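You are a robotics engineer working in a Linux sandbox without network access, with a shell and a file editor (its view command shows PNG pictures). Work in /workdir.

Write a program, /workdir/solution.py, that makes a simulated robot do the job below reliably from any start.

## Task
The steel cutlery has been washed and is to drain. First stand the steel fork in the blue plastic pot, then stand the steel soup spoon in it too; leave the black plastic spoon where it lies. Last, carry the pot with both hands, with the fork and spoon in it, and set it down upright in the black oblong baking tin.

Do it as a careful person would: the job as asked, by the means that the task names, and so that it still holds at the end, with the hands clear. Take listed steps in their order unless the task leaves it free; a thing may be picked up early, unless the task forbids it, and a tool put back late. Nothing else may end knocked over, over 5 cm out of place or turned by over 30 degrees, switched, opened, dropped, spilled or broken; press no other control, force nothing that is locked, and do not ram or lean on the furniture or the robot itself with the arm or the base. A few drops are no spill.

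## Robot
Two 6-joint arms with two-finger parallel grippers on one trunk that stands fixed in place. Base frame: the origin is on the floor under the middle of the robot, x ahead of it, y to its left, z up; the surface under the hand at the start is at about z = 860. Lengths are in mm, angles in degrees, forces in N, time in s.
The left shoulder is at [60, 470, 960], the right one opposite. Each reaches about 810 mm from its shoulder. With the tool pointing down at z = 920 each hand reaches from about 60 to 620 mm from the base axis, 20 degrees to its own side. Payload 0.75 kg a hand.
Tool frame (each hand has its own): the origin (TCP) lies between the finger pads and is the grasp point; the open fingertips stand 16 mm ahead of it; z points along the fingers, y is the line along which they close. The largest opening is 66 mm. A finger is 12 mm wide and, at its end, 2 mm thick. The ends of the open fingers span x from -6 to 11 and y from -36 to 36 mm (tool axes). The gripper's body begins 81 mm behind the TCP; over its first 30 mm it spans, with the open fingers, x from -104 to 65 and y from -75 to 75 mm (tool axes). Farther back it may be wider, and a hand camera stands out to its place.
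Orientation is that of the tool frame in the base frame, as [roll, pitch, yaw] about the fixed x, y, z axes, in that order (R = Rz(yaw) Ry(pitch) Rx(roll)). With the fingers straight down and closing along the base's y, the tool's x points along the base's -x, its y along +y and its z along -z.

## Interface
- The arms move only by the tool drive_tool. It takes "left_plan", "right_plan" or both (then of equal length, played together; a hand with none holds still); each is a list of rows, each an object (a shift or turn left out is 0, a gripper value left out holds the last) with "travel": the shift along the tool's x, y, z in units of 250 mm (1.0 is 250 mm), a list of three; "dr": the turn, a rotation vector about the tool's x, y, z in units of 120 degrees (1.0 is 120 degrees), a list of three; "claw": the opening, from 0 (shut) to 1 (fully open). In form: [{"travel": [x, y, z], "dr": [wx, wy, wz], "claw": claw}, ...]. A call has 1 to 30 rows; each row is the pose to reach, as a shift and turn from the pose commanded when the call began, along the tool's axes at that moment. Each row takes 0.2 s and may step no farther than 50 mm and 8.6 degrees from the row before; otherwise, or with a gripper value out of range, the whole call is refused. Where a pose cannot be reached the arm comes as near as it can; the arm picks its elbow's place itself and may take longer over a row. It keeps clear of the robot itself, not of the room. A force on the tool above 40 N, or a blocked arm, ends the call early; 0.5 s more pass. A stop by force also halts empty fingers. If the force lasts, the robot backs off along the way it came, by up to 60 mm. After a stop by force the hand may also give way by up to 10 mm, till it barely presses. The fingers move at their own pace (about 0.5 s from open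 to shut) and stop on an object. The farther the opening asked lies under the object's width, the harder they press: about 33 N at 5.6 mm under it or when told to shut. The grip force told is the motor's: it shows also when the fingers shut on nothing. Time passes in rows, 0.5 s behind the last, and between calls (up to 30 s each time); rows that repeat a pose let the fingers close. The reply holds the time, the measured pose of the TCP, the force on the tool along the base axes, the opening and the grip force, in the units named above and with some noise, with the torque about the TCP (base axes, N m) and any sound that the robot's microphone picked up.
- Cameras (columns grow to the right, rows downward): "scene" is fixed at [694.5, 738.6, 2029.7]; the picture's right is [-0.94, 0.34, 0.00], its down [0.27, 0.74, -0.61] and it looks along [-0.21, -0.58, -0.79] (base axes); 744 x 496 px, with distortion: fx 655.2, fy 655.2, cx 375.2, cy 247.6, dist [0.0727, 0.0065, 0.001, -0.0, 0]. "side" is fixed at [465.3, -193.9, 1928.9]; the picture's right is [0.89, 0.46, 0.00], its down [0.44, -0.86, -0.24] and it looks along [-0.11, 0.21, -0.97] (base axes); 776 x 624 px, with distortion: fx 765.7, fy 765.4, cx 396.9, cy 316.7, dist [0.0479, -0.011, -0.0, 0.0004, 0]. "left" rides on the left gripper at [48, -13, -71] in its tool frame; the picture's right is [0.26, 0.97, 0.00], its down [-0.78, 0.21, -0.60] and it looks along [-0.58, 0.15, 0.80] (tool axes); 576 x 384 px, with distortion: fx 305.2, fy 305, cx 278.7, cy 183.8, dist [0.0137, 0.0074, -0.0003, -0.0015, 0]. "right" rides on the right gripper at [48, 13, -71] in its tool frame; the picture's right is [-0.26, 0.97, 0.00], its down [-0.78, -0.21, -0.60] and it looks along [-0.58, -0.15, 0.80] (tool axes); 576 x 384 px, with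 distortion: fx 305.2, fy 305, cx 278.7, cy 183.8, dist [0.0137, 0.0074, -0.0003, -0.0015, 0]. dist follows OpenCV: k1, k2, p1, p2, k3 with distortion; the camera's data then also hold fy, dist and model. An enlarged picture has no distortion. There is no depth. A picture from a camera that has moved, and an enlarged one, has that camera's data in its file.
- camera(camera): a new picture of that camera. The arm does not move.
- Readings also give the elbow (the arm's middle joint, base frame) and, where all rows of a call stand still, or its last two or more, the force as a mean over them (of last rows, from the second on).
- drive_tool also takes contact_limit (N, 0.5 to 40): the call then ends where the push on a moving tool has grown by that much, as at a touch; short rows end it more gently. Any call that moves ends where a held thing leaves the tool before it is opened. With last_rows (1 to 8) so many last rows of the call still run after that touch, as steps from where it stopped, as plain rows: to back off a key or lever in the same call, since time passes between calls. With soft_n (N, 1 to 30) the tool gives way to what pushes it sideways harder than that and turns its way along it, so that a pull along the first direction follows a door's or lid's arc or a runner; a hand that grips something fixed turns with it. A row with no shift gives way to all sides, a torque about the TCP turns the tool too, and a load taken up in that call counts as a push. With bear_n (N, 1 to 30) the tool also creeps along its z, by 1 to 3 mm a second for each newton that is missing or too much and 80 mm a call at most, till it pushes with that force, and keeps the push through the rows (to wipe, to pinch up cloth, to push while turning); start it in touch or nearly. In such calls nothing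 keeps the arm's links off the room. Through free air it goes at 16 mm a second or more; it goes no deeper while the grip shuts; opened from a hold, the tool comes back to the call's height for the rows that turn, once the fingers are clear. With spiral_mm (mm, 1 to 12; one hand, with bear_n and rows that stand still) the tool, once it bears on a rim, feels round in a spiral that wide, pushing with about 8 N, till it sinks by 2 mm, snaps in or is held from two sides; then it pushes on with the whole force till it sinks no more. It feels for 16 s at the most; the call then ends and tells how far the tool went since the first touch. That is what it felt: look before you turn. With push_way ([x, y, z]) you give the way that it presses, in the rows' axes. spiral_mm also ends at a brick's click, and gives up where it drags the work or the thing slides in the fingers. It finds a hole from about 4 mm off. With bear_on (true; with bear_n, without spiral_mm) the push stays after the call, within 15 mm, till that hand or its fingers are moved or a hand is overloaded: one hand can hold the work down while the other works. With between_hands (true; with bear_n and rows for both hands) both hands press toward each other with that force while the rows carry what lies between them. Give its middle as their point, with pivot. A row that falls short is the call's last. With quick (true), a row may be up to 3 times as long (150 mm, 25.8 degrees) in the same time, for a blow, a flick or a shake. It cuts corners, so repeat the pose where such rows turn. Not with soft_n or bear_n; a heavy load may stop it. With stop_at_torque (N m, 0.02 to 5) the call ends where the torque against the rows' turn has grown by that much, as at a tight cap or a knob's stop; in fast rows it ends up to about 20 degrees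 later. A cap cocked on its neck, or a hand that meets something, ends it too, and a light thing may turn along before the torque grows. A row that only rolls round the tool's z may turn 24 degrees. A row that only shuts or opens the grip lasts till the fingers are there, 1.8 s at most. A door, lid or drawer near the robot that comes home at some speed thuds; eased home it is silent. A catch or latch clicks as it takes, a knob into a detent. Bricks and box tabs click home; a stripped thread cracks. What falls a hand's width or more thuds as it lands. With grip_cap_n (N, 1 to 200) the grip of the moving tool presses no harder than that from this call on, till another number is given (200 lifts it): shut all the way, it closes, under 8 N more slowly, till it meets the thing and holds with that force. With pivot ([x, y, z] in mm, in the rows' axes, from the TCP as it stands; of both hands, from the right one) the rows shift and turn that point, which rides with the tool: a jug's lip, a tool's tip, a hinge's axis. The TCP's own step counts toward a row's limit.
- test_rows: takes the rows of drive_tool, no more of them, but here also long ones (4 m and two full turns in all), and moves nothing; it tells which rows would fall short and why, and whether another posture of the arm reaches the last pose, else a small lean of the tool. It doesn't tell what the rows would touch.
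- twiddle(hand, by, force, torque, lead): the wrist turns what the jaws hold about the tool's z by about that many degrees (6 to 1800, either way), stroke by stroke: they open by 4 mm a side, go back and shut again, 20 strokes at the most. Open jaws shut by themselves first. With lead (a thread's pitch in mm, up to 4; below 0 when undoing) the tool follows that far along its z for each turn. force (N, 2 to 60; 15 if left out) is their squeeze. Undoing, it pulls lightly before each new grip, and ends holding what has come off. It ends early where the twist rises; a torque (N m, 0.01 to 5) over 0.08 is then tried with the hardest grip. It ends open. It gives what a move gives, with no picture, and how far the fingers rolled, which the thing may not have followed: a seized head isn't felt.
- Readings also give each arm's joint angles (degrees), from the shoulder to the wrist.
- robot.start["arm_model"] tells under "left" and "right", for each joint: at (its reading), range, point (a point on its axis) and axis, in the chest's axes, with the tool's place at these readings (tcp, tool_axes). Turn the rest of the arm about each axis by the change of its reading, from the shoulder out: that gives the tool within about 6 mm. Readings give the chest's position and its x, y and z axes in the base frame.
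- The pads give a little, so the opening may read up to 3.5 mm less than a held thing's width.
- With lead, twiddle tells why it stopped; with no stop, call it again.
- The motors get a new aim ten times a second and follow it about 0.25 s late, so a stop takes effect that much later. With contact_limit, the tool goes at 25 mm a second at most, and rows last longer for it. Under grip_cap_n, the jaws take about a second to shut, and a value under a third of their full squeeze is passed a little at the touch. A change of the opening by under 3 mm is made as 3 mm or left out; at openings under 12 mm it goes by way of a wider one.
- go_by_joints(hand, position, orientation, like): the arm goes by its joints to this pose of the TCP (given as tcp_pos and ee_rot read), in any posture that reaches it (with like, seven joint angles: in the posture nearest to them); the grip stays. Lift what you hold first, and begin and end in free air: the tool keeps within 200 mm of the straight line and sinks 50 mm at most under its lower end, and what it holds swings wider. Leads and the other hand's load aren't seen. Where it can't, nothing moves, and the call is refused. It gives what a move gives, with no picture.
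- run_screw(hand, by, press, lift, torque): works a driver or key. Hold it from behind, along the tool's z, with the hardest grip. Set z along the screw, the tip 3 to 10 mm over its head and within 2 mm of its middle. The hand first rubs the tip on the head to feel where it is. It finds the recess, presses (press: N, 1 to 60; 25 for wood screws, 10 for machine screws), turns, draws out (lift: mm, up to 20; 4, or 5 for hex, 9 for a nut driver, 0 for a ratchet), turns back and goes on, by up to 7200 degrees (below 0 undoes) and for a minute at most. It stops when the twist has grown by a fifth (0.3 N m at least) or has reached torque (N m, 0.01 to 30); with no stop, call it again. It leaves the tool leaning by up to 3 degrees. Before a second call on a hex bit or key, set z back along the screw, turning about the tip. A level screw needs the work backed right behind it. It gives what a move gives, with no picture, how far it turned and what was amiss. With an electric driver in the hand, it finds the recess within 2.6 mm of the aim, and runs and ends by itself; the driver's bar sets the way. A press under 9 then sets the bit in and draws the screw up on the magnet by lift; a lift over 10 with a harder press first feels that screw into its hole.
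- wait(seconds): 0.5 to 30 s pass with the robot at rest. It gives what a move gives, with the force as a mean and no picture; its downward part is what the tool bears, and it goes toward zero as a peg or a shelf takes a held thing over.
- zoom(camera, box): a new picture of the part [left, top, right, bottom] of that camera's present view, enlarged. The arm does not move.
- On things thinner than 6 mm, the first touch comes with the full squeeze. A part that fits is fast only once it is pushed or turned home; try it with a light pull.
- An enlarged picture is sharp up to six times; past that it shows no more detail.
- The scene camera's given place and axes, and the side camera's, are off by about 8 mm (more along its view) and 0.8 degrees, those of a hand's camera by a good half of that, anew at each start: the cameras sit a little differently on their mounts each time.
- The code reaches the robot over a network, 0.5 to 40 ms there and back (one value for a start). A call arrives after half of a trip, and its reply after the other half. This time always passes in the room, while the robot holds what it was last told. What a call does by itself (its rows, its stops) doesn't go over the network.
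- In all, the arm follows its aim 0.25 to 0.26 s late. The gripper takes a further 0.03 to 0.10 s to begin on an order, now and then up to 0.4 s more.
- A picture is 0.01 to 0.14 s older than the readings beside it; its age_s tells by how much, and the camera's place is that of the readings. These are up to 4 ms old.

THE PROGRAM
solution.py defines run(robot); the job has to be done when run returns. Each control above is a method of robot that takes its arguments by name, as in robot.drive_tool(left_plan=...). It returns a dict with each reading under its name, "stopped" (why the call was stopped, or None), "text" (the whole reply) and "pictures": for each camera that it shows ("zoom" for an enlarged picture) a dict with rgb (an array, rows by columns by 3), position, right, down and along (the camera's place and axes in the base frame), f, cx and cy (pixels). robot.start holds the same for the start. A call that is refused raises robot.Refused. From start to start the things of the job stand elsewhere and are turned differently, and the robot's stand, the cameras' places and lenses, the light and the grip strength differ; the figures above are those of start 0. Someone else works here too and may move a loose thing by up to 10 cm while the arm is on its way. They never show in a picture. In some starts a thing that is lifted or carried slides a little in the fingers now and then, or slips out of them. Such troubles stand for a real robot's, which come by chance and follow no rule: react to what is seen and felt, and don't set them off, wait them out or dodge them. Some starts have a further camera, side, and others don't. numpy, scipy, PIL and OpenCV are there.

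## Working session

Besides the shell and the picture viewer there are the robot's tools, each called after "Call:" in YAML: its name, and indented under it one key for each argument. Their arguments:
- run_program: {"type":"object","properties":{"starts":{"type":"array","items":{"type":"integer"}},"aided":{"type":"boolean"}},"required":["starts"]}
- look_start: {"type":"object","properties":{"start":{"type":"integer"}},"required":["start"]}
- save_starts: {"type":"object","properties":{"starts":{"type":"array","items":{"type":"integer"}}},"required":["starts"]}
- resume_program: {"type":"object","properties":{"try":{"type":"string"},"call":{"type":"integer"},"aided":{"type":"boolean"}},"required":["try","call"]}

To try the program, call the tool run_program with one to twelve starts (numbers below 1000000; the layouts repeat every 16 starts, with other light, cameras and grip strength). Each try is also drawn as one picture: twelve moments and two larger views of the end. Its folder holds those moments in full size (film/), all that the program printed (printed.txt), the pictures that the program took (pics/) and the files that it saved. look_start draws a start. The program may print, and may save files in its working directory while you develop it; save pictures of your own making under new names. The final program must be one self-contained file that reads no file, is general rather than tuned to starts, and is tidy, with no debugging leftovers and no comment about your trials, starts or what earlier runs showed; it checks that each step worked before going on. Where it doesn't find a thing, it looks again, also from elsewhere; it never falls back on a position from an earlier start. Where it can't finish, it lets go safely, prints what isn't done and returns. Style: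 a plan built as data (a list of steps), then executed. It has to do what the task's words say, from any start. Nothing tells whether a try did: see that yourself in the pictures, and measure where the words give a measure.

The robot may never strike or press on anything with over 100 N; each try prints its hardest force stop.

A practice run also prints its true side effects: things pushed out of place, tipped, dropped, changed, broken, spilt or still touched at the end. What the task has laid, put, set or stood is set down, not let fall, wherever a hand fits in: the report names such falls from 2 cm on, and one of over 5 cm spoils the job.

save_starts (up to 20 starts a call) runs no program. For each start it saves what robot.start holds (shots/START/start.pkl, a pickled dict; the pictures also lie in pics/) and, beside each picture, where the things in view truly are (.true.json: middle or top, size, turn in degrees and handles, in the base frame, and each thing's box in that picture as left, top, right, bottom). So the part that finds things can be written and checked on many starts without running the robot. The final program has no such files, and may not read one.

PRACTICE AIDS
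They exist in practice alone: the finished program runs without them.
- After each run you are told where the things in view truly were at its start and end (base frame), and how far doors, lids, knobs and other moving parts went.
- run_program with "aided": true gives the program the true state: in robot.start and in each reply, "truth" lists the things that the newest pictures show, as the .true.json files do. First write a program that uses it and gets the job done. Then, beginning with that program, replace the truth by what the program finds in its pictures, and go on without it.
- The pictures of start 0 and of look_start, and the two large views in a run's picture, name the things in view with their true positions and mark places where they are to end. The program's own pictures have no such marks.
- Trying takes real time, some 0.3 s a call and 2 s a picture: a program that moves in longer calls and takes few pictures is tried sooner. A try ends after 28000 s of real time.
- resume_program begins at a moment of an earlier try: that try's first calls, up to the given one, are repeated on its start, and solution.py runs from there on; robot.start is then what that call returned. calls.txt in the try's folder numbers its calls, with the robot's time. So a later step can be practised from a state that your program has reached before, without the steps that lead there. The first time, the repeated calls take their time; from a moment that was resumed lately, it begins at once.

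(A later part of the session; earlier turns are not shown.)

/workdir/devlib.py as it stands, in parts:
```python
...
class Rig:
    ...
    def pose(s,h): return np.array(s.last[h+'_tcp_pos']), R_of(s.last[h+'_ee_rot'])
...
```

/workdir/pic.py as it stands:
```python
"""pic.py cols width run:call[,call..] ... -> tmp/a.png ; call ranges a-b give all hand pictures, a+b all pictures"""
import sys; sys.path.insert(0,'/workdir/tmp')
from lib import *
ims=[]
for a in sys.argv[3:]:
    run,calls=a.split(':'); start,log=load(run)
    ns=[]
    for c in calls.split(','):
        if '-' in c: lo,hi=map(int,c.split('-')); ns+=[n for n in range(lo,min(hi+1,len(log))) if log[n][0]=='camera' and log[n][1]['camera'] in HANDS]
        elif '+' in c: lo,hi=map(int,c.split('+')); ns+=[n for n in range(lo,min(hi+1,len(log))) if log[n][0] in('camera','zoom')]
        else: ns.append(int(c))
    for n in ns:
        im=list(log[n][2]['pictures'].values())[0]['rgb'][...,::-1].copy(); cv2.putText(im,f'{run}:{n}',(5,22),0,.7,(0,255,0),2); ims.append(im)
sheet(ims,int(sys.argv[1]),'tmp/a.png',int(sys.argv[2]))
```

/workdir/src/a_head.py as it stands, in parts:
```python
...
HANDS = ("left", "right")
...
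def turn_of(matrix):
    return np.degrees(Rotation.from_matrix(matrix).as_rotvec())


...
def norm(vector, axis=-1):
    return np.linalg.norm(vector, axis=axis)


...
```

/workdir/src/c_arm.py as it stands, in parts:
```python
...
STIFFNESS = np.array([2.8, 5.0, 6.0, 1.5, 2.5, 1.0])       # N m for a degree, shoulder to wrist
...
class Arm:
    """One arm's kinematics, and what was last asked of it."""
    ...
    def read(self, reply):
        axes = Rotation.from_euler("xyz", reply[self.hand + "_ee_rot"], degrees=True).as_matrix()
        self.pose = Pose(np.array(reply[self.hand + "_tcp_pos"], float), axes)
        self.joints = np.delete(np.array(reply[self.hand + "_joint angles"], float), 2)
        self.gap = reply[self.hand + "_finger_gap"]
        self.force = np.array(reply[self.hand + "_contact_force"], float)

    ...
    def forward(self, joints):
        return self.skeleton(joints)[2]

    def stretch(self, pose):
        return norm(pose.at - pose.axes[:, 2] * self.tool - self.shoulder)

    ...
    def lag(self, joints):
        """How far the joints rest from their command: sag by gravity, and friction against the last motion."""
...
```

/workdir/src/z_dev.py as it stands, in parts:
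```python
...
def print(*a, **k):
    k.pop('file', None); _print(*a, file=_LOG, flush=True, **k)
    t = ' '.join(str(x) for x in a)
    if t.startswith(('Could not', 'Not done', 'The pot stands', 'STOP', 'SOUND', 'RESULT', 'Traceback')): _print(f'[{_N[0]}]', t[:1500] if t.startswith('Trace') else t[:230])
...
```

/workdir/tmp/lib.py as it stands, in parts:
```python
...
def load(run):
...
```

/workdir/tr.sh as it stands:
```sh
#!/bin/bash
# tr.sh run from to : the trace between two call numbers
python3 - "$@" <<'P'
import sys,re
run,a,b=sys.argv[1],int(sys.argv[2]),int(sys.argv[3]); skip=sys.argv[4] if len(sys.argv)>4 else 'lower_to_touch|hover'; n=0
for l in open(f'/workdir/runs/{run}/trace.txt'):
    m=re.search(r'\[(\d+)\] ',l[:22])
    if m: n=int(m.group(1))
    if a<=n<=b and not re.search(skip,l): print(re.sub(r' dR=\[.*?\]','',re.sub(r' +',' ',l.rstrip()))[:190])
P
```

```bash
cd /workdir && cat > solution.py <<'E'
import numpy as np
from scipy.spatial.transform import Rotation as Rot
np.set_printoptions(precision=1,suppress=True,linewidth=200)
H=('left','right')
def run(robot):
    last=[robot.wait(seconds=0.5)]
    def R(h): return Rot.from_euler('xyz',last[0][h+'_ee_rot'],degrees=True).as_matrix()
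    def P(h): return np.array(last[0][h+'_tcp_pos'])
    def show(tag,r):
        last[0]=r
        print(tag,'t',r['time'],' | '.join(f"{P(h)} F{np.array(r[h+'_contact_force'])} gap{r[h+'_finger_gap']} g{r[h+'_gripper_force']}" for h in H),'sep %.1f'%np.linalg.norm(P('left')-P('right')),r['stopped'])
        extra=[l for l in r['text'].split('\n') if not l.startswith(('left_','right_','time','chest'))]
        if extra: print('     ',extra)
    def pot():
        r=robot.camera(camera='left')
        print('      ',[(t['centre'],t['tilt']) for t in r['truth'] if t['name']=='cutlery pot'])
    def go(tag,v,n,hold=0,claw=62/66,**o):
        plans={h+'_plan':[{'travel':(R(h).T@np.array(v,float)*min(i/n,1)/250).tolist(),'claw':claw} for i in range(1,n+1+hold)] for h in H}
        if o.get('between_hands'):
            mid=(P('left')+P('right'))/2+[18,0,-8]
            o['pivot']=(R('right').T@(mid-P('right'))).tolist()
        try: show(tag,robot.drive_tool(**plans,**o))
        except robot.Refused as e: print(tag,'REFUSED',e)
    show('start',last[0])
    B=dict(between_hands=True,bear_n=8)
    go('claw',[0,0,0],4)
    go('squeeze',[0,0,0],15,**B); pot()
    show('wait',robot.wait(seconds=2))
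    go('squeeze',[0,0,0],10,**B); pot()
    go('lift',[0,0,25],8,**B); pot()
    show('wait',robot.wait(seconds=2)); pot()
    go('lift',[0,0,35],8,**B); pot()
    for i in range(5):
        go('fwd',[42,18,0],8,**B); pot()
    show('wait',robot.wait(seconds=2)); pot()
    for i in range(3):
        go('down',[0,0,-16],6,**B); pot()
E
```

```text
(no output)
```

Call:
resume_program:
  try: "012_start7"
  call: 176
  aided: true

```text
start 7: the program ran to its end; ended at 270 s after 31 calls; force stops 2, the hardest at 40 N; side effects: cutlery pot tipped; cutlery pot is still touched; spoon is still touched; picture: runs/013_start7/film.png
truly, at the start (base frame, mm): fork middle [281.0, 168.0, 863.0], turned -171.0 degrees; cutlery pot middle [353.0, 50.0, 918.0], turned -90.0 degrees; soup spoon middle [319.0, -172.0, 863.0], turned -15.0 degrees; pie tin middle [596.0, 170.0, 877.0], turned -67.0 degrees; salad spoon middle [323.0, 350.0, 863.0], turned -90.0 degrees
truly, at the end (base frame, mm): fork middle [575.0, 98.0, 941.0], turned 120.0 degrees; cutlery pot middle [565.0, 128.0, 934.0], turned -90.0 degrees; soup spoon middle [572.0, 87.0, 941.0], turned 119.0 degrees; pie tin middle [596.0, 170.0, 877.0], turned -67.0 degrees; utensil drawer middle [404.0, -63.0, 708.0], slid to 0.0 (shut 0.0, open 351.0); salad spoon middle [323.0, 350.0, 863.0], turned -90.0 degrees; drinking bottle middle [600.0, 510.0, 977.0], turned -90.0 degrees; drinking bottle cap middle [600.0, 510.0, 1077.0], turned -90.0 degrees
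truly, parts that move: utensil drawer slides from 0 (shut) to 351 (open) mm: 0 at the start, 0 to 0 on the way, 0 at the end; towel drawer slides from 0 (shut) to 351 (open) mm: 0 at the start, 0 to 0 on the way, 0 at the end
llow a turn about the tool's z of: [60.0, -280.0]", "right joints allow a turn about the tool's z of: [230.0, -110.0]", 'stops so far: 2, the hardest at 40 N', 'stopped in row 8 (right hand): the force on the tool passed its limit at 40 N (the readings are from after the stop); the commanded pose is now the measured one']
       [([522.0, 121.0, 960.0], 37)]
fwd t 264.3 [ 529.6  130.  1011.8] F[-14.5  10.9   3.6] gap62.9 g2.9 | [540.5  90.5 961.4] F[-10.4 -13.5  -5.1] gap62.9 g2.4 sep 65.0 None
      ['right hand out of reach, approached as far as the arm can: row 6 (row 6: the arm is stretched; short by 1.0 mm and 0.0 degrees)', "left joints allow a turn about the tool's z of: [60.0, -280.0]", "right joints allow a turn about the tool's z of: [0.0, -130.0]", 'stops so far: 2, the hardest at 40 N']
       [([557.0, 129.0, 950.0], 36)]
wait t 266.9 [ 531.8  130.7 1014.1] F[-12.7   8.9   3.4] gap62.9 g2.7 | [542.6  89.7 963.7] F[-3.4 -8.4 -2.5] gap62.9 g3.3 sep 65.9 None
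      ['stops so far: 2, the hardest at 40 N']
       [([558.0, 129.0, 952.0], 34)]
down t 267.9 [ 534.2  129.6 1010.5] F[-6.8 11.   7.8] gap62.9 g3.1 | [545.   88.1 961.9] F[ 5.9 -5.3 -3. ] gap63.2 g4.5 sep 64.8 None
      ['right hand out of reach, approached as far as the arm can: row 2 (row 2: the arm is stretched; short by 2.0 mm and 0.0 degrees)', "left joints allow a turn about the tool's z of: [60.0, -280.0]", "right joints allow a turn about the tool's z of: [30.0, 0.0]", 'stops so far: 2, the hardest at 40 N']
       [([561.0, 127.0, 950.0], 34)]
down t 268.9 [ 535.7  127.6 1005.1] F[-2.4  9.9  9.3] gap62.9 g3.3 | [547.1  87.4 954.5] F[ 6.9 -5.1 -4.6] gap63.2 g4.1 sep 65.6 None
      ['right hand out of reach, approached as far as the arm can: row 2 (row 2: the arm is stretched; short by 2.0 mm and 0.0 degrees)', "left joints allow a turn about the tool's z of: [60.0, -280.0]", "right joints allow a turn about the tool's z of: [0.0, 0.0]", 'stops so far: 2, the hardest at 40 N']
       [([563.0, 126.0, 944.0], 35)]
down t 269.9 [537.3 125.9 996.8] F[-0.9  8.2  7.9] gap62.9 g2.6 | [548.7  88.3 941. ] F[ 6.7 -5.5 -7.4] gap63.2 g3.3 sep 68.2 None
      ['right hand out of reach, approached as far as the arm can: row 2 (row 2: the arm is stretched; short by 1.0 mm and 0.0 degrees)', "left joints allow a turn about the tool's z of: [60.0, -290.0]", "right joints allow a turn about the tool's z of: [0.0, 0.0]", 'stops so far: 2, the hardest at 40 N']
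       [([565.0, 128.0, 934.0], 39)]
```

```bash
cd /workdir && sed -e "s/\"left joints allow.*\]\", //; s/\"right joints allow[^\"]*\"//" runs/013_start7/printed.txt | cut -c1-330
```

```text
start t 236.9 [330.1  93.  957. ] F[-5.7  9.3  2. ] gap66.0 g0.1 | [329.6   0.7 942.1] F[ -7.3 -11.4   2.7] gap66.0 g0.1 sep 93.5 None
claw t 238.4 [329.8  92.9 956.8] F[-7.6  7.7  0.6] gap61.9 g0.0 | [329.8   1.4 942. ] F[ -7.  -10.2   2.8] gap61.9 g0.0 sep 92.7 None
      []
squeeze t 242.0 [336.1  87.4 951.7] F[-7.8 19.4  1.8] gap63.2 g4.2 | [336.7   7.3 940. ] F[ -7.1 -21.    2.2] gap63.2 g3.5 sep 81.0 None
      []
       [([358.0, 50.0, 919.0], 2)]
wait t 244.6 [336.6  87.5 951.6] F[-5.9 18.4  1.6] gap63.2 g4.8 | [337.3   7.2 939.9] F[ -6.1 -19.7   2.3] gap63.2 g3.5 sep 81.2 None
squeeze t 247.1 [337.5  86.9 951.3] F[-6.2 18.8 -0.1] gap63.6 g5.2 | [338.2   7.2 940.1] F[ -6.4 -20.    1.9] gap63.2 g3.9 sep 80.5 None
      []
       [([359.0, 50.0, 919.0], 2)]
lift t 249.3 [341.9  85.9 957.6] F[-1.2 21.9 -9.4] gap63.9 g7.5 | [343.4   8.3 941.4] F[ -0.7 -18.9  -9.4] gap64.3 g8.0 sep 79.3 None
      []
       [([363.0, 53.0, 924.0], 8)]
wait t 251.9 [342.5  84.9 962.6] F[-0.1 21.  -6.5] gap64.6 g7.8 | [344.2   8.2 941.8] F[  0.3 -19.2  -8.6] gap64.3 g7.1 sep 79.5 None
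       [([364.0, 54.0, 927.0], 10)]
lift t 254.1 [ 343.8   74.4 1007.8] F[-0.6 20.3 -0.5] gap63.2 g4.8 | [344.   16.1 950. ] F[  5.6 -11.4 -20.8] gap63.2 g4.5 sep 82.1 None
      []
       [([366.0, 66.0, 956.0], 44)]
fwd t 255.5 [ 361.7   78.3 1025.5] F[ 7.3 -1.7  2.9] gap62.2 g1.0 | [363.8  19.3 969.8] F[2.6 1.1 1.6] gap62.6 g2.1 sep 81.2 stopped in row 5 (right hand): the force on the tool passed its limit at 40 N (the readings are from after the stop); the commanded pose is now the measured one
      ['stops so far: 1, the hardest at 40 N', 'stopped in row 5 (right hand): the force on the tool passed its limit at 40 N (the readings are from after the stop); the commanded pose is now the measured one']
       [([386.0, 69.0, 974.0], 42)]
fwd t 257.8 [ 406.8   89.9 1021.3] F[-11.8  15.7   5.9] gap63.6 g5.3 | [411.6  38.8 964.3] F[-15.  -25.5  -7.2] gap63.2 g4.4 sep 76.7 None
      ['stops so far: 1, the hardest at 40 N']
       [([432.0, 86.0, 964.0], 39)]
fwd t 260.0 [ 451.1  105.9 1019.7] F[-11.5  15.9   6.5] gap63.9 g6.0 | [456.9  57.5 964.3] F[-19.3 -28.9  -8.3] gap63.6 g4.8 sep 73.8 None
      ['stops so far: 1, the hardest at 40 N']
       [([477.0, 104.0, 963.0], 40)]
fwd t 262.5 [ 495.6  123.9 1018.1] F[ 4.9 -0.8  0.8] gap62.2 g0.3 | [502.4  75.6 964.1] F[-6.5 -7.2 -2.6] gap62.6 g0.6 sep 72.8 stopped in row 8 (right hand): the force on the tool passed its limit at 40 N (the readings are from after the stop); the commanded pose is now the measured one
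      ['stops so far: 2, the hardest at 40 N', 'stopped in row 8 (right hand): the force on the tool passed its limit at 40 N (the readings are from after the stop); the commanded pose is now the measured one']
       [([522.0, 121.0, 960.0], 37)]
fwd t 264.3 [ 529.6  130.  1011.8] F[-14.5  10.9   3.6] gap62.9 g2.9 | [540.5  90.5 961.4] F[-10.4 -13.5  -5.1] gap62.9 g2.4 sep 65.0 None
      ['right hand out of reach, approached as far as the arm can: row 6 (row 6: the arm is stretched; short by 1.0 mm and 0.0 degrees)', 'stops so far: 2, the hardest at 40 N']
       [([557.0, 129.0, 950.0], 36)]
wait t 266.9 [ 531.8  130.7 1014.1] F[-12.7   8.9   3.4] gap62.9 g2.7 | [542.6  89.7 963.7] F[-3.4 -8.4 -2.5] gap62.9 g3.3 sep 65.9 None
      ['stops so far: 2, the hardest at 40 N']
       [([558.0, 129.0, 952.0], 34)]
down t 267.9 [ 534.2  129.6 1010.5] F[-6.8 11.   7.8] gap62.9 g3.1 | [545.   88.1 961.9] F[ 5.9 -5.3 -3. ] gap63.2 g4.5 sep 64.8 None
      ['right hand out of reach, approached as far as the arm can: row 2 (row 2: the arm is stretched; short by 2.0 mm and 0.0 degrees)', 'stops so far: 2, the hardest at 40 N']
       [([561.0, 127.0, 950.0], 34)]
down t 268.9 [ 535.7  127.6 1005.1] F[-2.4  9.9  9.3] gap62.9 g3.3 | [547.1  87.4 954.5] F[ 6.9 -5.1 -4.6] gap63.2 g4.1 sep 65.6 None
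      ['right hand out of reach, approached as far as the arm can: row 2 (row 2: the arm is stretched; short by 2.0 mm and 0.0 degrees)', 'stops so far: 2, the hardest at 40 N']
       [([563.0, 126.0, 944.0], 35)]
down t 269.9 [537.3 125.9 996.8] F[-0.9  8.2  7.9] gap62.9 g2.6 | [548.7  88.3 941. ] F[ 6.7 -5.5 -7.4] gap63.2 g3.3 sep 68.2 None
      ['right hand out of reach, approached as far as the arm can: row 2 (row 2: the arm is stretched; short by 1.0 mm and 0.0 degrees)', 'stops so far: 2, the hardest at 40 N']
       [([565.0, 128.0, 934.0], 39)]
```

```bash
cd /workdir && cat tmp/tp.py; cat > tmp/fr.py <<'E'
"""predicted force reading vs. measured"""
import sys; sys.path.insert(0,'/workdir/tmp')
from lib import *
def jac(arm,q):
    p=arm.forward(q); J=[]
    for s in np.eye(6)*.01:
        r=arm.forward(q+s); J.append(np.r_[(r.at-p.at)/1000,np.radians(turn_of(r.axes@p.axes.T))]/np.radians(.01))
    return np.array(J).T
def fric(arm,q):
    s=arm.sense; arm.sense=np.zeros(6); a=arm.lag(q); arm.sense=np.ones(6); b=arm.lag(q); arm.sense=s
    return (a-b)/.92*STIFFNESS
if __name__=='__main__':
  rows=[]
  for run in sorted(glob.glob('runs/01[012]*')):
    start,log=pickle.load(open(f'{run}/log.pkl','rb')); arms={h:Arm(h,start) for h in HANDS}
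    for n,(name,k,r) in enumerate(log,1):
        if not isinstance(r,dict) or 'left_tcp_pos' not in r: continue
        before={h:a.joints for h,a in arms.items()}
        for a in arms.values(): a.read(r)
        if name!='drive_tool' or r['stopped']: continue
        both=norm(arms['left'].pose.at-arms['right'].pose.at)<120
        for h,a in arms.items():
            dq=a.joints-before[h]
            if h+'_plan' in k and np.abs(dq[1:3]).min()>1.0 and len(k[h+'_plan'])<12 and a.stretch(a.pose)>470 and dq[1]>0 and dq[2]<0:
                J=jac(a,a.joints); F=-np.linalg.solve(J.T,fric(a,a.joints)*np.sign(dq))[:3]
                rows.append((a.stretch(a.pose),run[5:],n,h,both,a.force,F,r[h+'_gripper_force']))
  for s,run,n,h,both,Fm,F,g in sorted(rows,key=lambda r:r[0])[-70:]: print(f'{s:.0f} {run} {n} {h} {"carry" if both else "free "} meas {Fm} {norm(Fm):.0f} pred {F} {norm(F):.0f} rest {Fm-F} g{g}')
  print(arms['left'].upper,arms['left'].fore,arms['left'].tool)
E
python3 tmp/fr.py
```

```text
import sys,pickle,json,time; sys.path.insert(0,'.')
exec(''.join(open(f'src/{n}.py').read() for n in ('a_head','b_vision','c_arm','d_job')))
np.set_printoptions(precision=0,suppress=True,linewidth=170)
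def truths(s):
    t={}
    for c in ['scene','side','left','right']:
        for th in json.load(open(f'shots/{s}/pics/000_{c}.true.json'))['things']: t[th['name']]=th
    return t
class R: pass
for s in range(16):
    r=R(); r.start=pickle.load(open(f'shots/{s}/start.pkl','rb')); t=truths(s); job=Job(r); rig=job.rig
    room=job.room=Room(on_counter(*t['cutlery pot']['centre'][:2]),on_counter(*t['pie tin']['centre'][:2],t['pie tin']['yaw']))
    o=f'{s} '
    for arm in rig.arms.values():
        arm.aim=arm.inverse(mirrored_pose(arm,*PARK,-67.))
    for k,n in (('fork','fork'),('spoon','soup spoon')):
        piece=on_counter(*t[n]['centre'][:2],t[n]['yaw'],5).then(Pose(np.array([-95.,0,0]))); t0=time.time()
        g=choose_grasp(rig.arms.values(),piece,room,[]); t1=time.time()-t0; ih=g.in_hand(piece); c,h=choose_heading(g.arm,ih,room); arm=g.arm
        cl=room.clearance(swept(g.approach(piece),hand_points(36))).min()
        c1,_=rig.route(arm,arm.aim,arm.inverse(g.approach(piece)[0]),room)
        up=g.tool(piece); up=next(p for p in [up.shifted(UP*(z-up.at[2])) for z in range(1060,870,-15)] if arm.leeway([p])>3 and arm.stretch(p)<588); ins=insertion(ih,room.pot,h,len(room.standing))
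        job.held=Held(k,arm,piece,ih); arm.gap=11.5
        v=rig.hand_view(arm,r.start['pictures'][arm.hand]).without([arm.pose.then(ih).place(part) for part in PIECE_PARTS[k]],4)
        t0=time.time(); L=pot_lookout(job,v,ins[0],h); t2=time.time()-t0
        marks=room.pot.place(np.vstack([ring(POT_RADIUS + 28.0, POT_HEIGHT, 48), POT_BODY[::4]]))
        seen=sample(v.clear,v.project(arm.pose.then(L.inverse()).place(marks))[None]).mean()
        c2,p=rig.route(arm,arm.inverse(up),arm.inverse(L),room,[job.held.points()])
        o+=f'| {k} {arm.hand[0]} s{g.along:.0f} a{g.pitch:.0f} k{g.skew:.0f} sl{g.slant} cl{cl:.0f} H{h} c{c:.1f} rt {c1:.0f} {c2:.0f} L{(L.at-ins[0].at)@turn(0,0,h)} dip{norm(turn_of(L.axes@ins[0].axes.T)):.0f} seen{seen:.2f} {t1:.1f}s {t2:.1f}s '
        room.standing[k]=h; job.held=None; arm.gap=66
    t0=time.time(); H=choose_headings(rig,room); c,spot=choose_spot(H,room.pot,room.tin)
    o+=f"| {list(H.values())} tw{spot.heading:.0f} c{c:.1f} spot {room.tin.inverse().place(spot.at)[:2]} str {[round(a.stretch(cradle(spot,h).shifted(LIFT*UP))) for a,h in H.items()]} {time.time()-t0:.1f}s"
    print(o)Traceback (most recent call last):
  File "/workdir/tmp/fr.py", line 15, in <module>
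    start,log=pickle.load(open(f'{run}/log.pkl','rb')); arms={h:Arm(h,start) for h in HANDS}
                          ~~~~^^^^^^^^^^^^^^^^^^^^^^^
FileNotFoundError: [Errno 2] No such file or directory: 'runs/010_start0/log.pkl'
```

```bash
cd /workdir && sed -i "s#runs/01\[012\]\*#runs/01[12]*#" tmp/fr.py && python3 tmp/fr.py; python3 tmp/tp.py | sed 's/^\([0-9]*\) .*| \(\[[^|]*\)$/\1 \2/'
```

```text
481 011_start1 225 left carry meas [-15.6  13.6  -1.6] 21 pred [-29.2   9.    2.7] 31 rest [13.6  4.6 -4.3] g2.6
483 012_start5 200 right carry meas [-16.6 -19.3  -1.9] 26 pred [-23.5 -20.7   1.5] 31 rest [ 6.9  1.4 -3.4] g2.4
486 011_start1 222 right carry meas [-13.  -23.3   0.3] 27 pred [-21.  -23.9   2.9] 32 rest [ 8.   0.6 -2.6] g3.2
488 012_start4 246 left carry meas [-13.6  14.   -1.9] 20 pred [-26.7  16.9   1. ] 32 rest [13.1 -2.9 -2.9] g3.1
490 011_start9 314 right carry meas [-15.7 -23.1  -1.5] 28 pred [-23.8 -22.    1.3] 32 rest [ 8.1 -1.1 -2.8] g6.8
492 012_start5 203 right carry meas [-15.4 -18.4  -2.2] 24 pred [-25.2 -20.5   1.1] 32 rest [ 9.8  2.1 -3.3] g1.9
493 011_start7 176 left carry meas [-20.2  13.3  -0.9] 24 pred [-30.4   9.9   1.9] 32 rest [10.2  3.4 -2.8] g7.1
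494 011_start8 200 right carry meas [-15.  -22.5  -0.1] 27 pred [-23.7 -21.8   1.9] 32 rest [ 8.7 -0.7 -2. ] g13.3
495 012_start5 36 left free  meas [-0.8  7.8 -7.7] 11 pred [ -2.8  19.3 -17.7] 26 rest [  2.  -11.5  10. ] g29.2
495 011_start1 223 right carry meas [-13.9 -22.9   0.4] 27 pred [-22.5 -24.1   2.8] 33 rest [ 8.6  1.2 -2.4] g3.4
495 012_start4 249 right carry meas [-17.8 -13.5  -2.9] 23 pred [-29.8 -12.4   2.3] 32 rest [12.  -1.1 -5.2] g4.4
496 011_start7 174 right carry meas [ -9.3 -20.8  -1.5] 23 pred [-24.4 -22.6   2.5] 33 rest [15.1  1.8 -4. ] g3.8
496 011_start9 315 right carry meas [-16.  -24.3  -2. ] 29 pred [-24.  -22.5   1.6] 33 rest [ 8.  -1.8 -3.6] g6.9
500 011_start8 204 left carry meas [-9.6 13.2 -3.1] 17 pred [-31.8   8.5   2.5] 33 rest [22.2  4.7 -5.6] g4.9
503 012_start5 206 right carry meas [-17.2 -17.9  -1.6] 25 pred [-27.1 -20.3   0.8] 34 rest [ 9.9  2.4 -2.4] g1.8
503 012_start5 212 left carry meas [-17.8  12.4  -2.9] 22 pred [-31.   12.5   1.5] 33 rest [13.2 -0.1 -4.4] g3.6
503 011_start9 319 left carry meas [-15.7  15.   -2.2] 22 pred [-31.6  10.9   2.2] 33 rest [15.9  4.1 -4.4] g7.2
505 011_start1 224 right carry meas [-16.5 -21.8  -0.5] 27 pred [-24.  -24.6   2.6] 34 rest [ 7.5  2.8 -3.1] g3.5
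505 011_start9 316 right carry meas [-18.1 -23.9  -2. ] 30 pred [-26.6 -22.4   0.8] 35 rest [ 8.5 -1.5 -2.8] g6.4
509 011_start8 201 right carry meas [-16.8 -22.1  -0.2] 28 pred [-25.3 -23.2   1.6] 34 rest [ 8.5  1.1 -1.8] g12.6
509 011_start7 108 right free  meas [ -5.2 -18.9  -4.3] 20 pred [ -8.6 -32.7  -4. ] 34 rest [ 3.4 13.8 -0.3] g33.3
510 011_start1 226 left carry meas [-16.7  13.9  -1.4] 22 pred [-32.9  10.    1.9] 34 rest [16.2  3.9 -3.3] g3.0
511 011_start3 122 right free  meas [ -8.2 -14.8  -4.6] 18 pred [-15.7 -28.1  -5.4] 33 rest [ 7.5 13.3  0.8] g33.4
511 012_start5 38 left free  meas [-6.3 11.6 -8.9] 16 pred [-11.7  23.  -12.3] 29 rest [  5.4 -11.4   3.4] g29.0
512 011_start3 10 left free  meas [-8.9 15.6 -6.2] 19 pred [-15.6  26.4  -3.8] 31 rest [  6.7 -10.8  -2.4] g0.1
512 011_start7 175 right carry meas [-12.6 -23.6  -1.4] 27 pred [-25.5 -24.6   2.6] 36 rest [12.9  1.  -4. ] g4.1
512 012_start4 249 left carry meas [-16.5  15.7  -2.3] 23 pred [-30.   18.4   0.2] 35 rest [13.5 -2.7 -2.5] g1.9
513 011_start9 317 right carry meas [-19.8 -22.7  -1.4] 30 pred [-27.1 -23.2   1.2] 36 rest [ 7.3  0.5 -2.6] g6.4
515 012_start5 209 right carry meas [-18.3 -19.5  -3. ] 27 pred [-29.4 -20.7   0.3] 36 rest [11.1  1.2 -3.3] g2.7
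515 011_start7 177 left carry meas [-23.7  12.   -0.7] 27 pred [-33.9  10.3   1.4] 35 rest [10.2  1.7 -2.1] g5.8
517 011_start1 225 right carry meas [-14.8 -22.5  -0.1] 27 pred [-28.1 -24.8   1.2] 37 rest [13.3  2.3 -1.3] g2.8
518 011_start3 21 left free  meas [-8.8 14.5 -6.2] 18 pred [-16.2  26.7  -5.2] 32 rest [  7.4 -12.2  -1. ] g0.1
519 012_start4 252 right carry meas [-18.8 -13.4  -3.2] 23 pred [-33.8 -13.1   1.4] 36 rest [15.  -0.3 -4.6] g4.5
519 011_start9 318 right carry meas [-18.4 -23.4  -0.6] 30 pred [-27.6 -23.6   1.6] 36 rest [ 9.2  0.2 -2.2] g6.9
521 011_start7 13 left free  meas [-18.1   8.6  -3.2] 20 pred [-32.3  15.9   0.1] 36 rest [14.2 -7.3 -3.3] g0.1
522 011_start1 93 right free  meas [-10.2 -16.8  -6.8] 21 pred [-15.8 -27.8  -5.4] 32 rest [ 5.6 11.  -1.4] g0.1
523 011_start1 129 right free  meas [ -9.7 -16.1  -5.7] 20 pred [-15.8 -27.8  -5.5] 32 rest [ 6.1 11.7 -0.2] g0.1
523 012_start3 149 right free  meas [ -5.8 -16.3  -5.7] 18 pred [ -7.2 -31.6  -5.7] 33 rest [ 1.4 15.3  0. ] g32.7
524 011_start1 23 left free  meas [-9.  13.6 -4.5] 17 pred [-17.6  26.8  -5.6] 32 rest [  8.6 -13.2   1.1] g0.1
525 011_start3 158 right free  meas [ -7.  -17.1  -5.6] 19 pred [-13.8 -31.6  -6.3] 35 rest [ 6.8 14.5  0.7] g33.0
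525 012_start5 212 right carry meas [-19.6 -18.4  -3.2] 27 pred [-32.  -20.7  -0. ] 38 rest [12.4  2.3 -3.2] g1.8
527 011_start8 202 right carry meas [-21.1 -22.3  -0.5] 31 pred [-27.8 -25.2   0.9] 38 rest [ 6.7  2.9 -1.4] g12.4
527 011_start1 226 right carry meas [-17.1 -21.6  -0.9] 28 pred [-30.3 -25.9   0.9] 40 rest [13.2  4.3 -1.8] g2.8
527 011_start7 176 right carry meas [-13.8 -20.8  -2.3] 25 pred [-30.  -26.2   1. ] 40 rest [16.2  5.4 -3.3] g4.1
528 011_start6 11 left free  meas [-7.1 18.  -8.9] 21 pred [-13.9  29.9  -5.7] 33 rest [  6.8 -11.9  -3.2] g0.1
529 012_start3 10 left free  meas [-9.7 16.7 -6.7] 20 pred [-17.3  28.6  -5.1] 34 rest [  7.6 -11.9  -1.6] g0.1
530 011_start9 320 left carry meas [-17.6  15.9  -2.2] 24 pred [-36.5  12.5   1. ] 39 rest [18.9  3.4 -3.2] g7.5
530 011_start3 52 left free  meas [-8.2 19.  -4.3] 21 pred [-16.3  32.7  -5.2] 37 rest [  8.1 -13.7   0.9] g32.9
530 012_start5 215 left carry meas [-18.7  14.5  -2.9] 24 pred [-35.9  14.4   0.6] 39 rest [17.2  0.1 -3.5] g3.3
530 011_start9 319 right carry meas [-17.8 -22.   -1.3] 28 pred [-32.1 -23.9  -0.2] 40 rest [14.3  1.9 -1.1] g6.3
532 011_start3 112 right free  meas [ -8.5 -17.   -5.1] 20 pred [-15.3 -32.1  -4.2] 36 rest [ 6.8 15.1 -0.9] g33.2
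535 012_start4 252 left carry meas [-18.1  15.1  -3.1] 24 pred [-34.7  20.7  -1.1] 40 rest [16.6 -5.6 -2. ] g2.7
539 012_start5 215 right carry meas [-22.5 -19.4  -2.8] 30 pred [-35.6 -21.8  -0.8] 42 rest [13.1  2.4 -2. ] g2.1
539 011_start9 320 right carry meas [-21.9 -21.6  -1.9] 31 pred [-34.5 -24.9  -0.8] 43 rest [12.6  3.3 -1.1] g6.9
540 011_start7 178 left carry meas [-23.5  12.9  -0.2] 27 pred [-39.7  11.1   0.3] 41 rest [16.2  1.8 -0.5] g5.6
540 011_start1 227 left carry meas [-20.6  14.6  -2. ] 25 pred [-39.5  12.    0.6] 41 rest [18.9  2.6 -2.6] g3.4
540 011_start1 160 right free  meas [-3.7 -7.2  1.7] 8 pred [-15.4 -33.1  -0.3] 37 rest [11.7 25.9  2. ] g32.9
540 011_start1 227 right carry meas [-17.8 -22.1  -0.3] 28 pred [-33.5 -27.7   0.2] 43 rest [15.7  5.6 -0.5] g2.3
541 011_start8 132 right free  meas [ -6.4 -18.7  -4.3] 20 pred [-13.6 -38.4  -7.6] 41 rest [ 7.2 19.7  3.3] g26.0
541 011_start8 203 right carry meas [-22.1 -23.1  -0.5] 32 pred [-30.9 -27.6   0.2] 41 rest [ 8.8  4.5 -0.7] g12.1
542 011_start7 177 right carry meas [-15.8 -19.9  -2.6] 26 pred [-33.5 -28.9   0.3] 44 rest [17.7  9.  -2.9] g3.4
555 011_start9 242 right free  meas [ -7.7 -23.6  -5.2] 25 pred [-16.7 -40.2  -7.4] 44 rest [ 9.  16.6  2.2] g28.1
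559 011_start8 204 right carry meas [-25.2 -24.   -1.2] 35 pred [-38.8 -32.   -3.2] 50 rest [13.6  8.   2. ] g12.1
561 011_start7 196 right carry meas [-18.7 -12.8   1.7] 23 pred [-37.1 -30.9   2.5] 48 rest [18.4 18.1 -0.8] g0.0
562 011_start7 178 right carry meas [-18.2 -23.3  -2.8] 30 pred [-40.  -34.3  -1.4] 53 rest [21.8 11.  -1.4] g3.5
564 011_start7 204 left carry meas [-25.3   6.6  -3.9] 26 pred [-48.8  14.   -4. ] 51 rest [23.5 -7.4  0.1] g0.1
565 011_start3 162 right free  meas [-10.2 -21.1 -12.6] 27 pred [-19.8 -40.4 -19.9] 49 rest [ 9.6 19.3  7.3] g33.2
575 011_start1 121 right free  meas [-14.1 -22.4 -11.8] 29 pred [-28.1 -44.6 -22.5] 57 rest [14.  22.2 10.7] g25.3
588 011_start7 204 right carry meas [-24.7 -18.1  -2. ] 31 pred [-61.8 -52.6 -10.2] 82 rest [37.1 34.5  8.2] g0.2
590 011_start7 205 right carry meas [-24.7 -18.5  -2.2] 31 pred [-65.2 -55.1 -10.6] 86 rest [40.5 36.6  8.4] g0.1
305.88682547635165 300.00001666666617 199.8128624488423
0 [-70, 70] tw0 c1.9 spot [-20.  54.] str [521, 539] 0.2s
1 [-60, 80] tw-15 c1.8 spot [-41.  54.] str [525, 530] 0.3s
2 [-80, 80] tw0 c1.0 spot [-62.   0.] str [524, 536] 0.3s
3 [-80, 70] tw15 c5.2 spot [-41.  54.] str [555, 554] 0.2s
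4 [-70, 90] tw0 c0.3 spot [  0. -18.] str [529, 527] 0.3s
5 [-70, 90] tw-15 c0.9 spot [  0. -36.] str [525, 516] 0.2s
6 [-70, 80] tw0 c0.2 spot [ 0. 18.] str [529, 522] 0.2s
7 [-70, 80] tw-15 c4.9 spot [ 62. -54.] str [531, 563] 0.2s
8 [-70, 80] tw-15 c3.3 spot [ 82. -54.] str [509, 545] 0.2s
9 [-70, 80] tw-15 c1.3 spot [ 20. -36.] str [531, 534] 0.2s
10 [-70, 80] tw-15 c2.0 spot [ 62. -54.] str [525, 527] 0.3s
11 [-70, 80] tw-15 c5.0 spot [ 41. -54.] str [556, 549] 0.2s
12 [-50, 90] tw-30 c9.3 spot [ 82. -54.] str [526, 585] 0.2s
13 [-80, 80] tw0 c1.5 spot [-41.  54.] str [527, 529] 0.3s
14 [-80, 70] tw0 c0.9 spot [-21.  36.] str [522, 530] 0.3s
15 [-70, 80] tw0 c1.5 spot [-41. -54.] str [531, 526] 0.2s
```

```bash
cd /workdir && ./tr.sh 012_start7 96 135; python3 pic.py 3 576 012_start7:98-135
```

```text
[97] t=120.4 grip<pick_up r n=7 p=[ 273.2 -148.6 874.4] d=[ 0.4 -0.1 -0.5] F=[-1.6, -0.8, 5.7] gap=11.6 g=33.2
[98] t=122.6 move<pick_up r n=8 p=[ 272.2 -148.8 944. ] d=[-0.6 -0.3 -0.9] F=[-0.5, 0.3, -10.0] gap=11.6 g=33.2
== stand the spoon in the pot
[99] t=124.5 grip<stand_in_pot r n=7 p=[ 272.3 -148.5 944.7] d=[-0.5 0. -0.2] F=[1.8, 2.3, -8.8] gap=11.6 g=32.3
[100] t=126.5 move<rise<stand_in_pot r n=7 p=[ 273.3 -147.8 1060.3] d=[0.5 0.7 0.3] F=[-0.2, 0.5, -9.0] gap=11.6 g=32.9
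 TRUTH [101] soup spoon ([319.0, -170.0, 1048.0], -13.0, 1) [1043.0, 1053.0]
 [101] best_of look_at_load 0.43/1.00 0.42/1.00 0.45/0.97 [] -> <[ 227. -141.7 1045.5] h-7 t5.4>
 [101] pot_lookout [] -> <[ 261.8 -104.4 1159.1] h15 t149.5>
[102] t=133.2 travel<stand_in_pot r n=30 p=[ 265.5 -110. 1136.1] d=[ 3.7 -5.6 -23. ] F=[0.9, 1.8, -6.5] gap=11.6 g=32.8
[103] t=136.1 travel<stand_in_pot r n=12 p=[ 261.4 -103.9 1158.4] d=[-0.4 0.5 -0.7] F=[1.0, 3.3, -3.8] gap=11.6 g=32.9
 TRUTH [104] soup spoon ([228.0, -122.0, 1122.0], -172.0, 22) [1083.0, 1161.0]
 [104] best_of look_at_load 0.42/1.00 0.42/1.00 0.43/1.00 [] -> <[ 306.6 -92.1 1167.9] h-165 t25.2>
 [104] best_of pot_near 0.86/1.00 0.86/1.00 0.86/1.00 [] -> <[348.2 70.6 867.7] h0 t3.6>
 [104] pot_mismatch [] -> 0.00
[105] t=139.7 move<settle<stand_in_pot r n=14 p=[ 375.6 81.6 1143.2] d=[-1.5 -1.6 -0.1] F=[-6.6, -24.1, -6.8] gap=11.6 g=33.3
 TRUTH [106] soup spoon ([387.0, 68.0, 1088.0], 176.0, 67) [998.0, 1178.0]
 [106] best_of look_at_load 0.43/0.98 0.43/0.98 0.45/0.97 [] -> <[ 399.8 88.3 1178.6] h-164 t70.6>
 [106] pot_by_rim [] -> None
 [106] pot_mismatch [] -> 0.30
[107] t=141.7 move<settle<stand_in_pot r n=7 p=[ 373.5 83.2 1102.2] d=[1.3 1.2 1.3] F=[1.4, 2.3, 4.7] gap=11.6 g=32.9
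 TRUTH [108] soup spoon ([385.0, 68.0, 1048.0], 175.0, 67) [959.0, 1138.0]
 [108] best_of look_at_load 0.40/0.92 0.39/0.93 0.48/0.80 [] -> <[ 405. 91.2 1150.6] h-165 t67.0>
 [108] pot_by_rim [] -> None
 [108] pot_mismatch [] -> 0.63
[109] t=143.8 move<rise<check_pot_is_at r n=7 p=[ 371.8 81.7 1150.3] d=[-0.4 -0.3 -4.7] F=[-4.2, -21.4, -7.2] gap=11.6 g=33.2
[110] t=150.4 travel<park<survey r n=30 p=[ 301.1 -380.1 1075.2] d=[ 1.1 -0.1 0.2] F=[0.1, 1.0, 3.8] gap=11.6 g=32.9
 TRUTH [112] soup spoon ([321.0, -341.0, 1064.0], 60.0, 7) [1052.0, 1077.0]
 [113] best_of find_pot 1.00/1.00 [] -> <[340.2 40.3 860. ] h0 t0.0>
 [113] find_pot [] -> <[340.2 40.3 860. ] h0 t0.0>
 [113] best_of find_tin 1.00/1.00 1.00/0.42 1.00/0.94 1.00/0.99 1.00/0.97 1.00/0.44 1.00/0.28 1.00/0.42 1.00/0.30 1.00/0.44 1.00/0.41 1.00/0.40 1.00/0.20 1.00/0.41 1.00/0.22 [] -> <[586.1 16
 [113] survey [] -> {pot: <[340.2 40.3 860. ] h0 t0.0>, tin: <[586.1 162.1 859.7] h114 t0.3>}
Could not stand the spoon in the pot: the pot is not under the hand.
== stand the spoon in the pot
[114] t=153.6 grip<stand_in_pot r n=7 p=[ 300.6 -380.4 1074.5] d=[ 0.6 -0.4 -0.5] F=[-0.4, 0.0, 1.4] gap=11.6 g=32.8
 [115] best_of look_at_load 0.42/1.00 0.42/1.00 0.43/1.00 [] -> <[ 281.7 -423.6 1059.2] h67 t5.5>
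 [115] pot_lookout [] -> <[ 301.2 -119.8 1158.8] h29 t149.8>
[116] t=160.3 travel<stand_in_pot r n=30 p=[ 307.1 -134.2 1154.2] d=[ 5.9 -14.4 -4.6] F=[-5.4, -11.2, -8.9] gap=11.6 g=33.3
[117] t=161.7 travel<stand_in_pot r n=4 p=[ 302.3 -119.5 1158.9] d=[1.1 0.3 0.1] F=[-1.3, -3.4, 0.3] gap=11.6 g=32.9
 TRUTH [118] soup spoon ([270.0, -145.0, 1123.0], -159.0, 22) [1083.0, 1162.0]
 [118] best_of look_at_load 0.43/1.00 0.41/1.00 0.45/1.00 [] -> <[ 342.6 -97.3 1167.8] h-151 t25.4>
 [118] best_of pot_near 0.82/1.00 0.82/1.00 0.82/1.00 [] -> <[352.8 62. 865.5] h0 t4.2>
 [118] pot_mismatch [] -> 0.00
[119] t=165.0 move<settle<stand_in_pot r n=13 p=[ 376.1 82.9 1142.2] d=[-0.4 0.2 0.1] F=[-5.5, -19.6, -3.0] gap=11.6 g=33.0
 TRUTH [120] soup spoon ([389.0, 69.0, 1088.0], -172.0, 68) [998.0, 1179.0]
 [120] best_of look_at_load 0.43/0.98 0.42/0.98 0.45/0.93 [] -> <[ 399.5 96.2 1179.5] h-150 t69.2>
 [120] pot_by_rim [] -> None
 [120] pot_mismatch [] -> 0.12
[121] t=167.1 move<settle<stand_in_pot r n=7 p=[ 371. 81. 1096.7] d=[-0.2 0.9 0.7] F=[0.6, 1.2, 6.2] gap=11.6 g=33.3
 TRUTH [122] soup spoon ([387.0, 66.0, 1045.0], -174.0, 69) [954.0, 1137.0]
 [122] best_of look_at_load 0.42/0.95 0.45/0.86 0.47/0.84 [] -> <[ 394.9 94.3 1136. ] h-150 t69.2>
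 [122] pot_by_rim [] -> <[343.1 51.3 864.6] h-0 t0.1>
 [122] pot_mismatch [] -> 0.00
[123] t=169.8 move<stand_in_pot r n=10 p=[ 355. 56.7 1019.1] d=[-0.4 -0.9 -2.7] F=[2.1, 4.8, 5.4] gap=11.6 g=32.8
```

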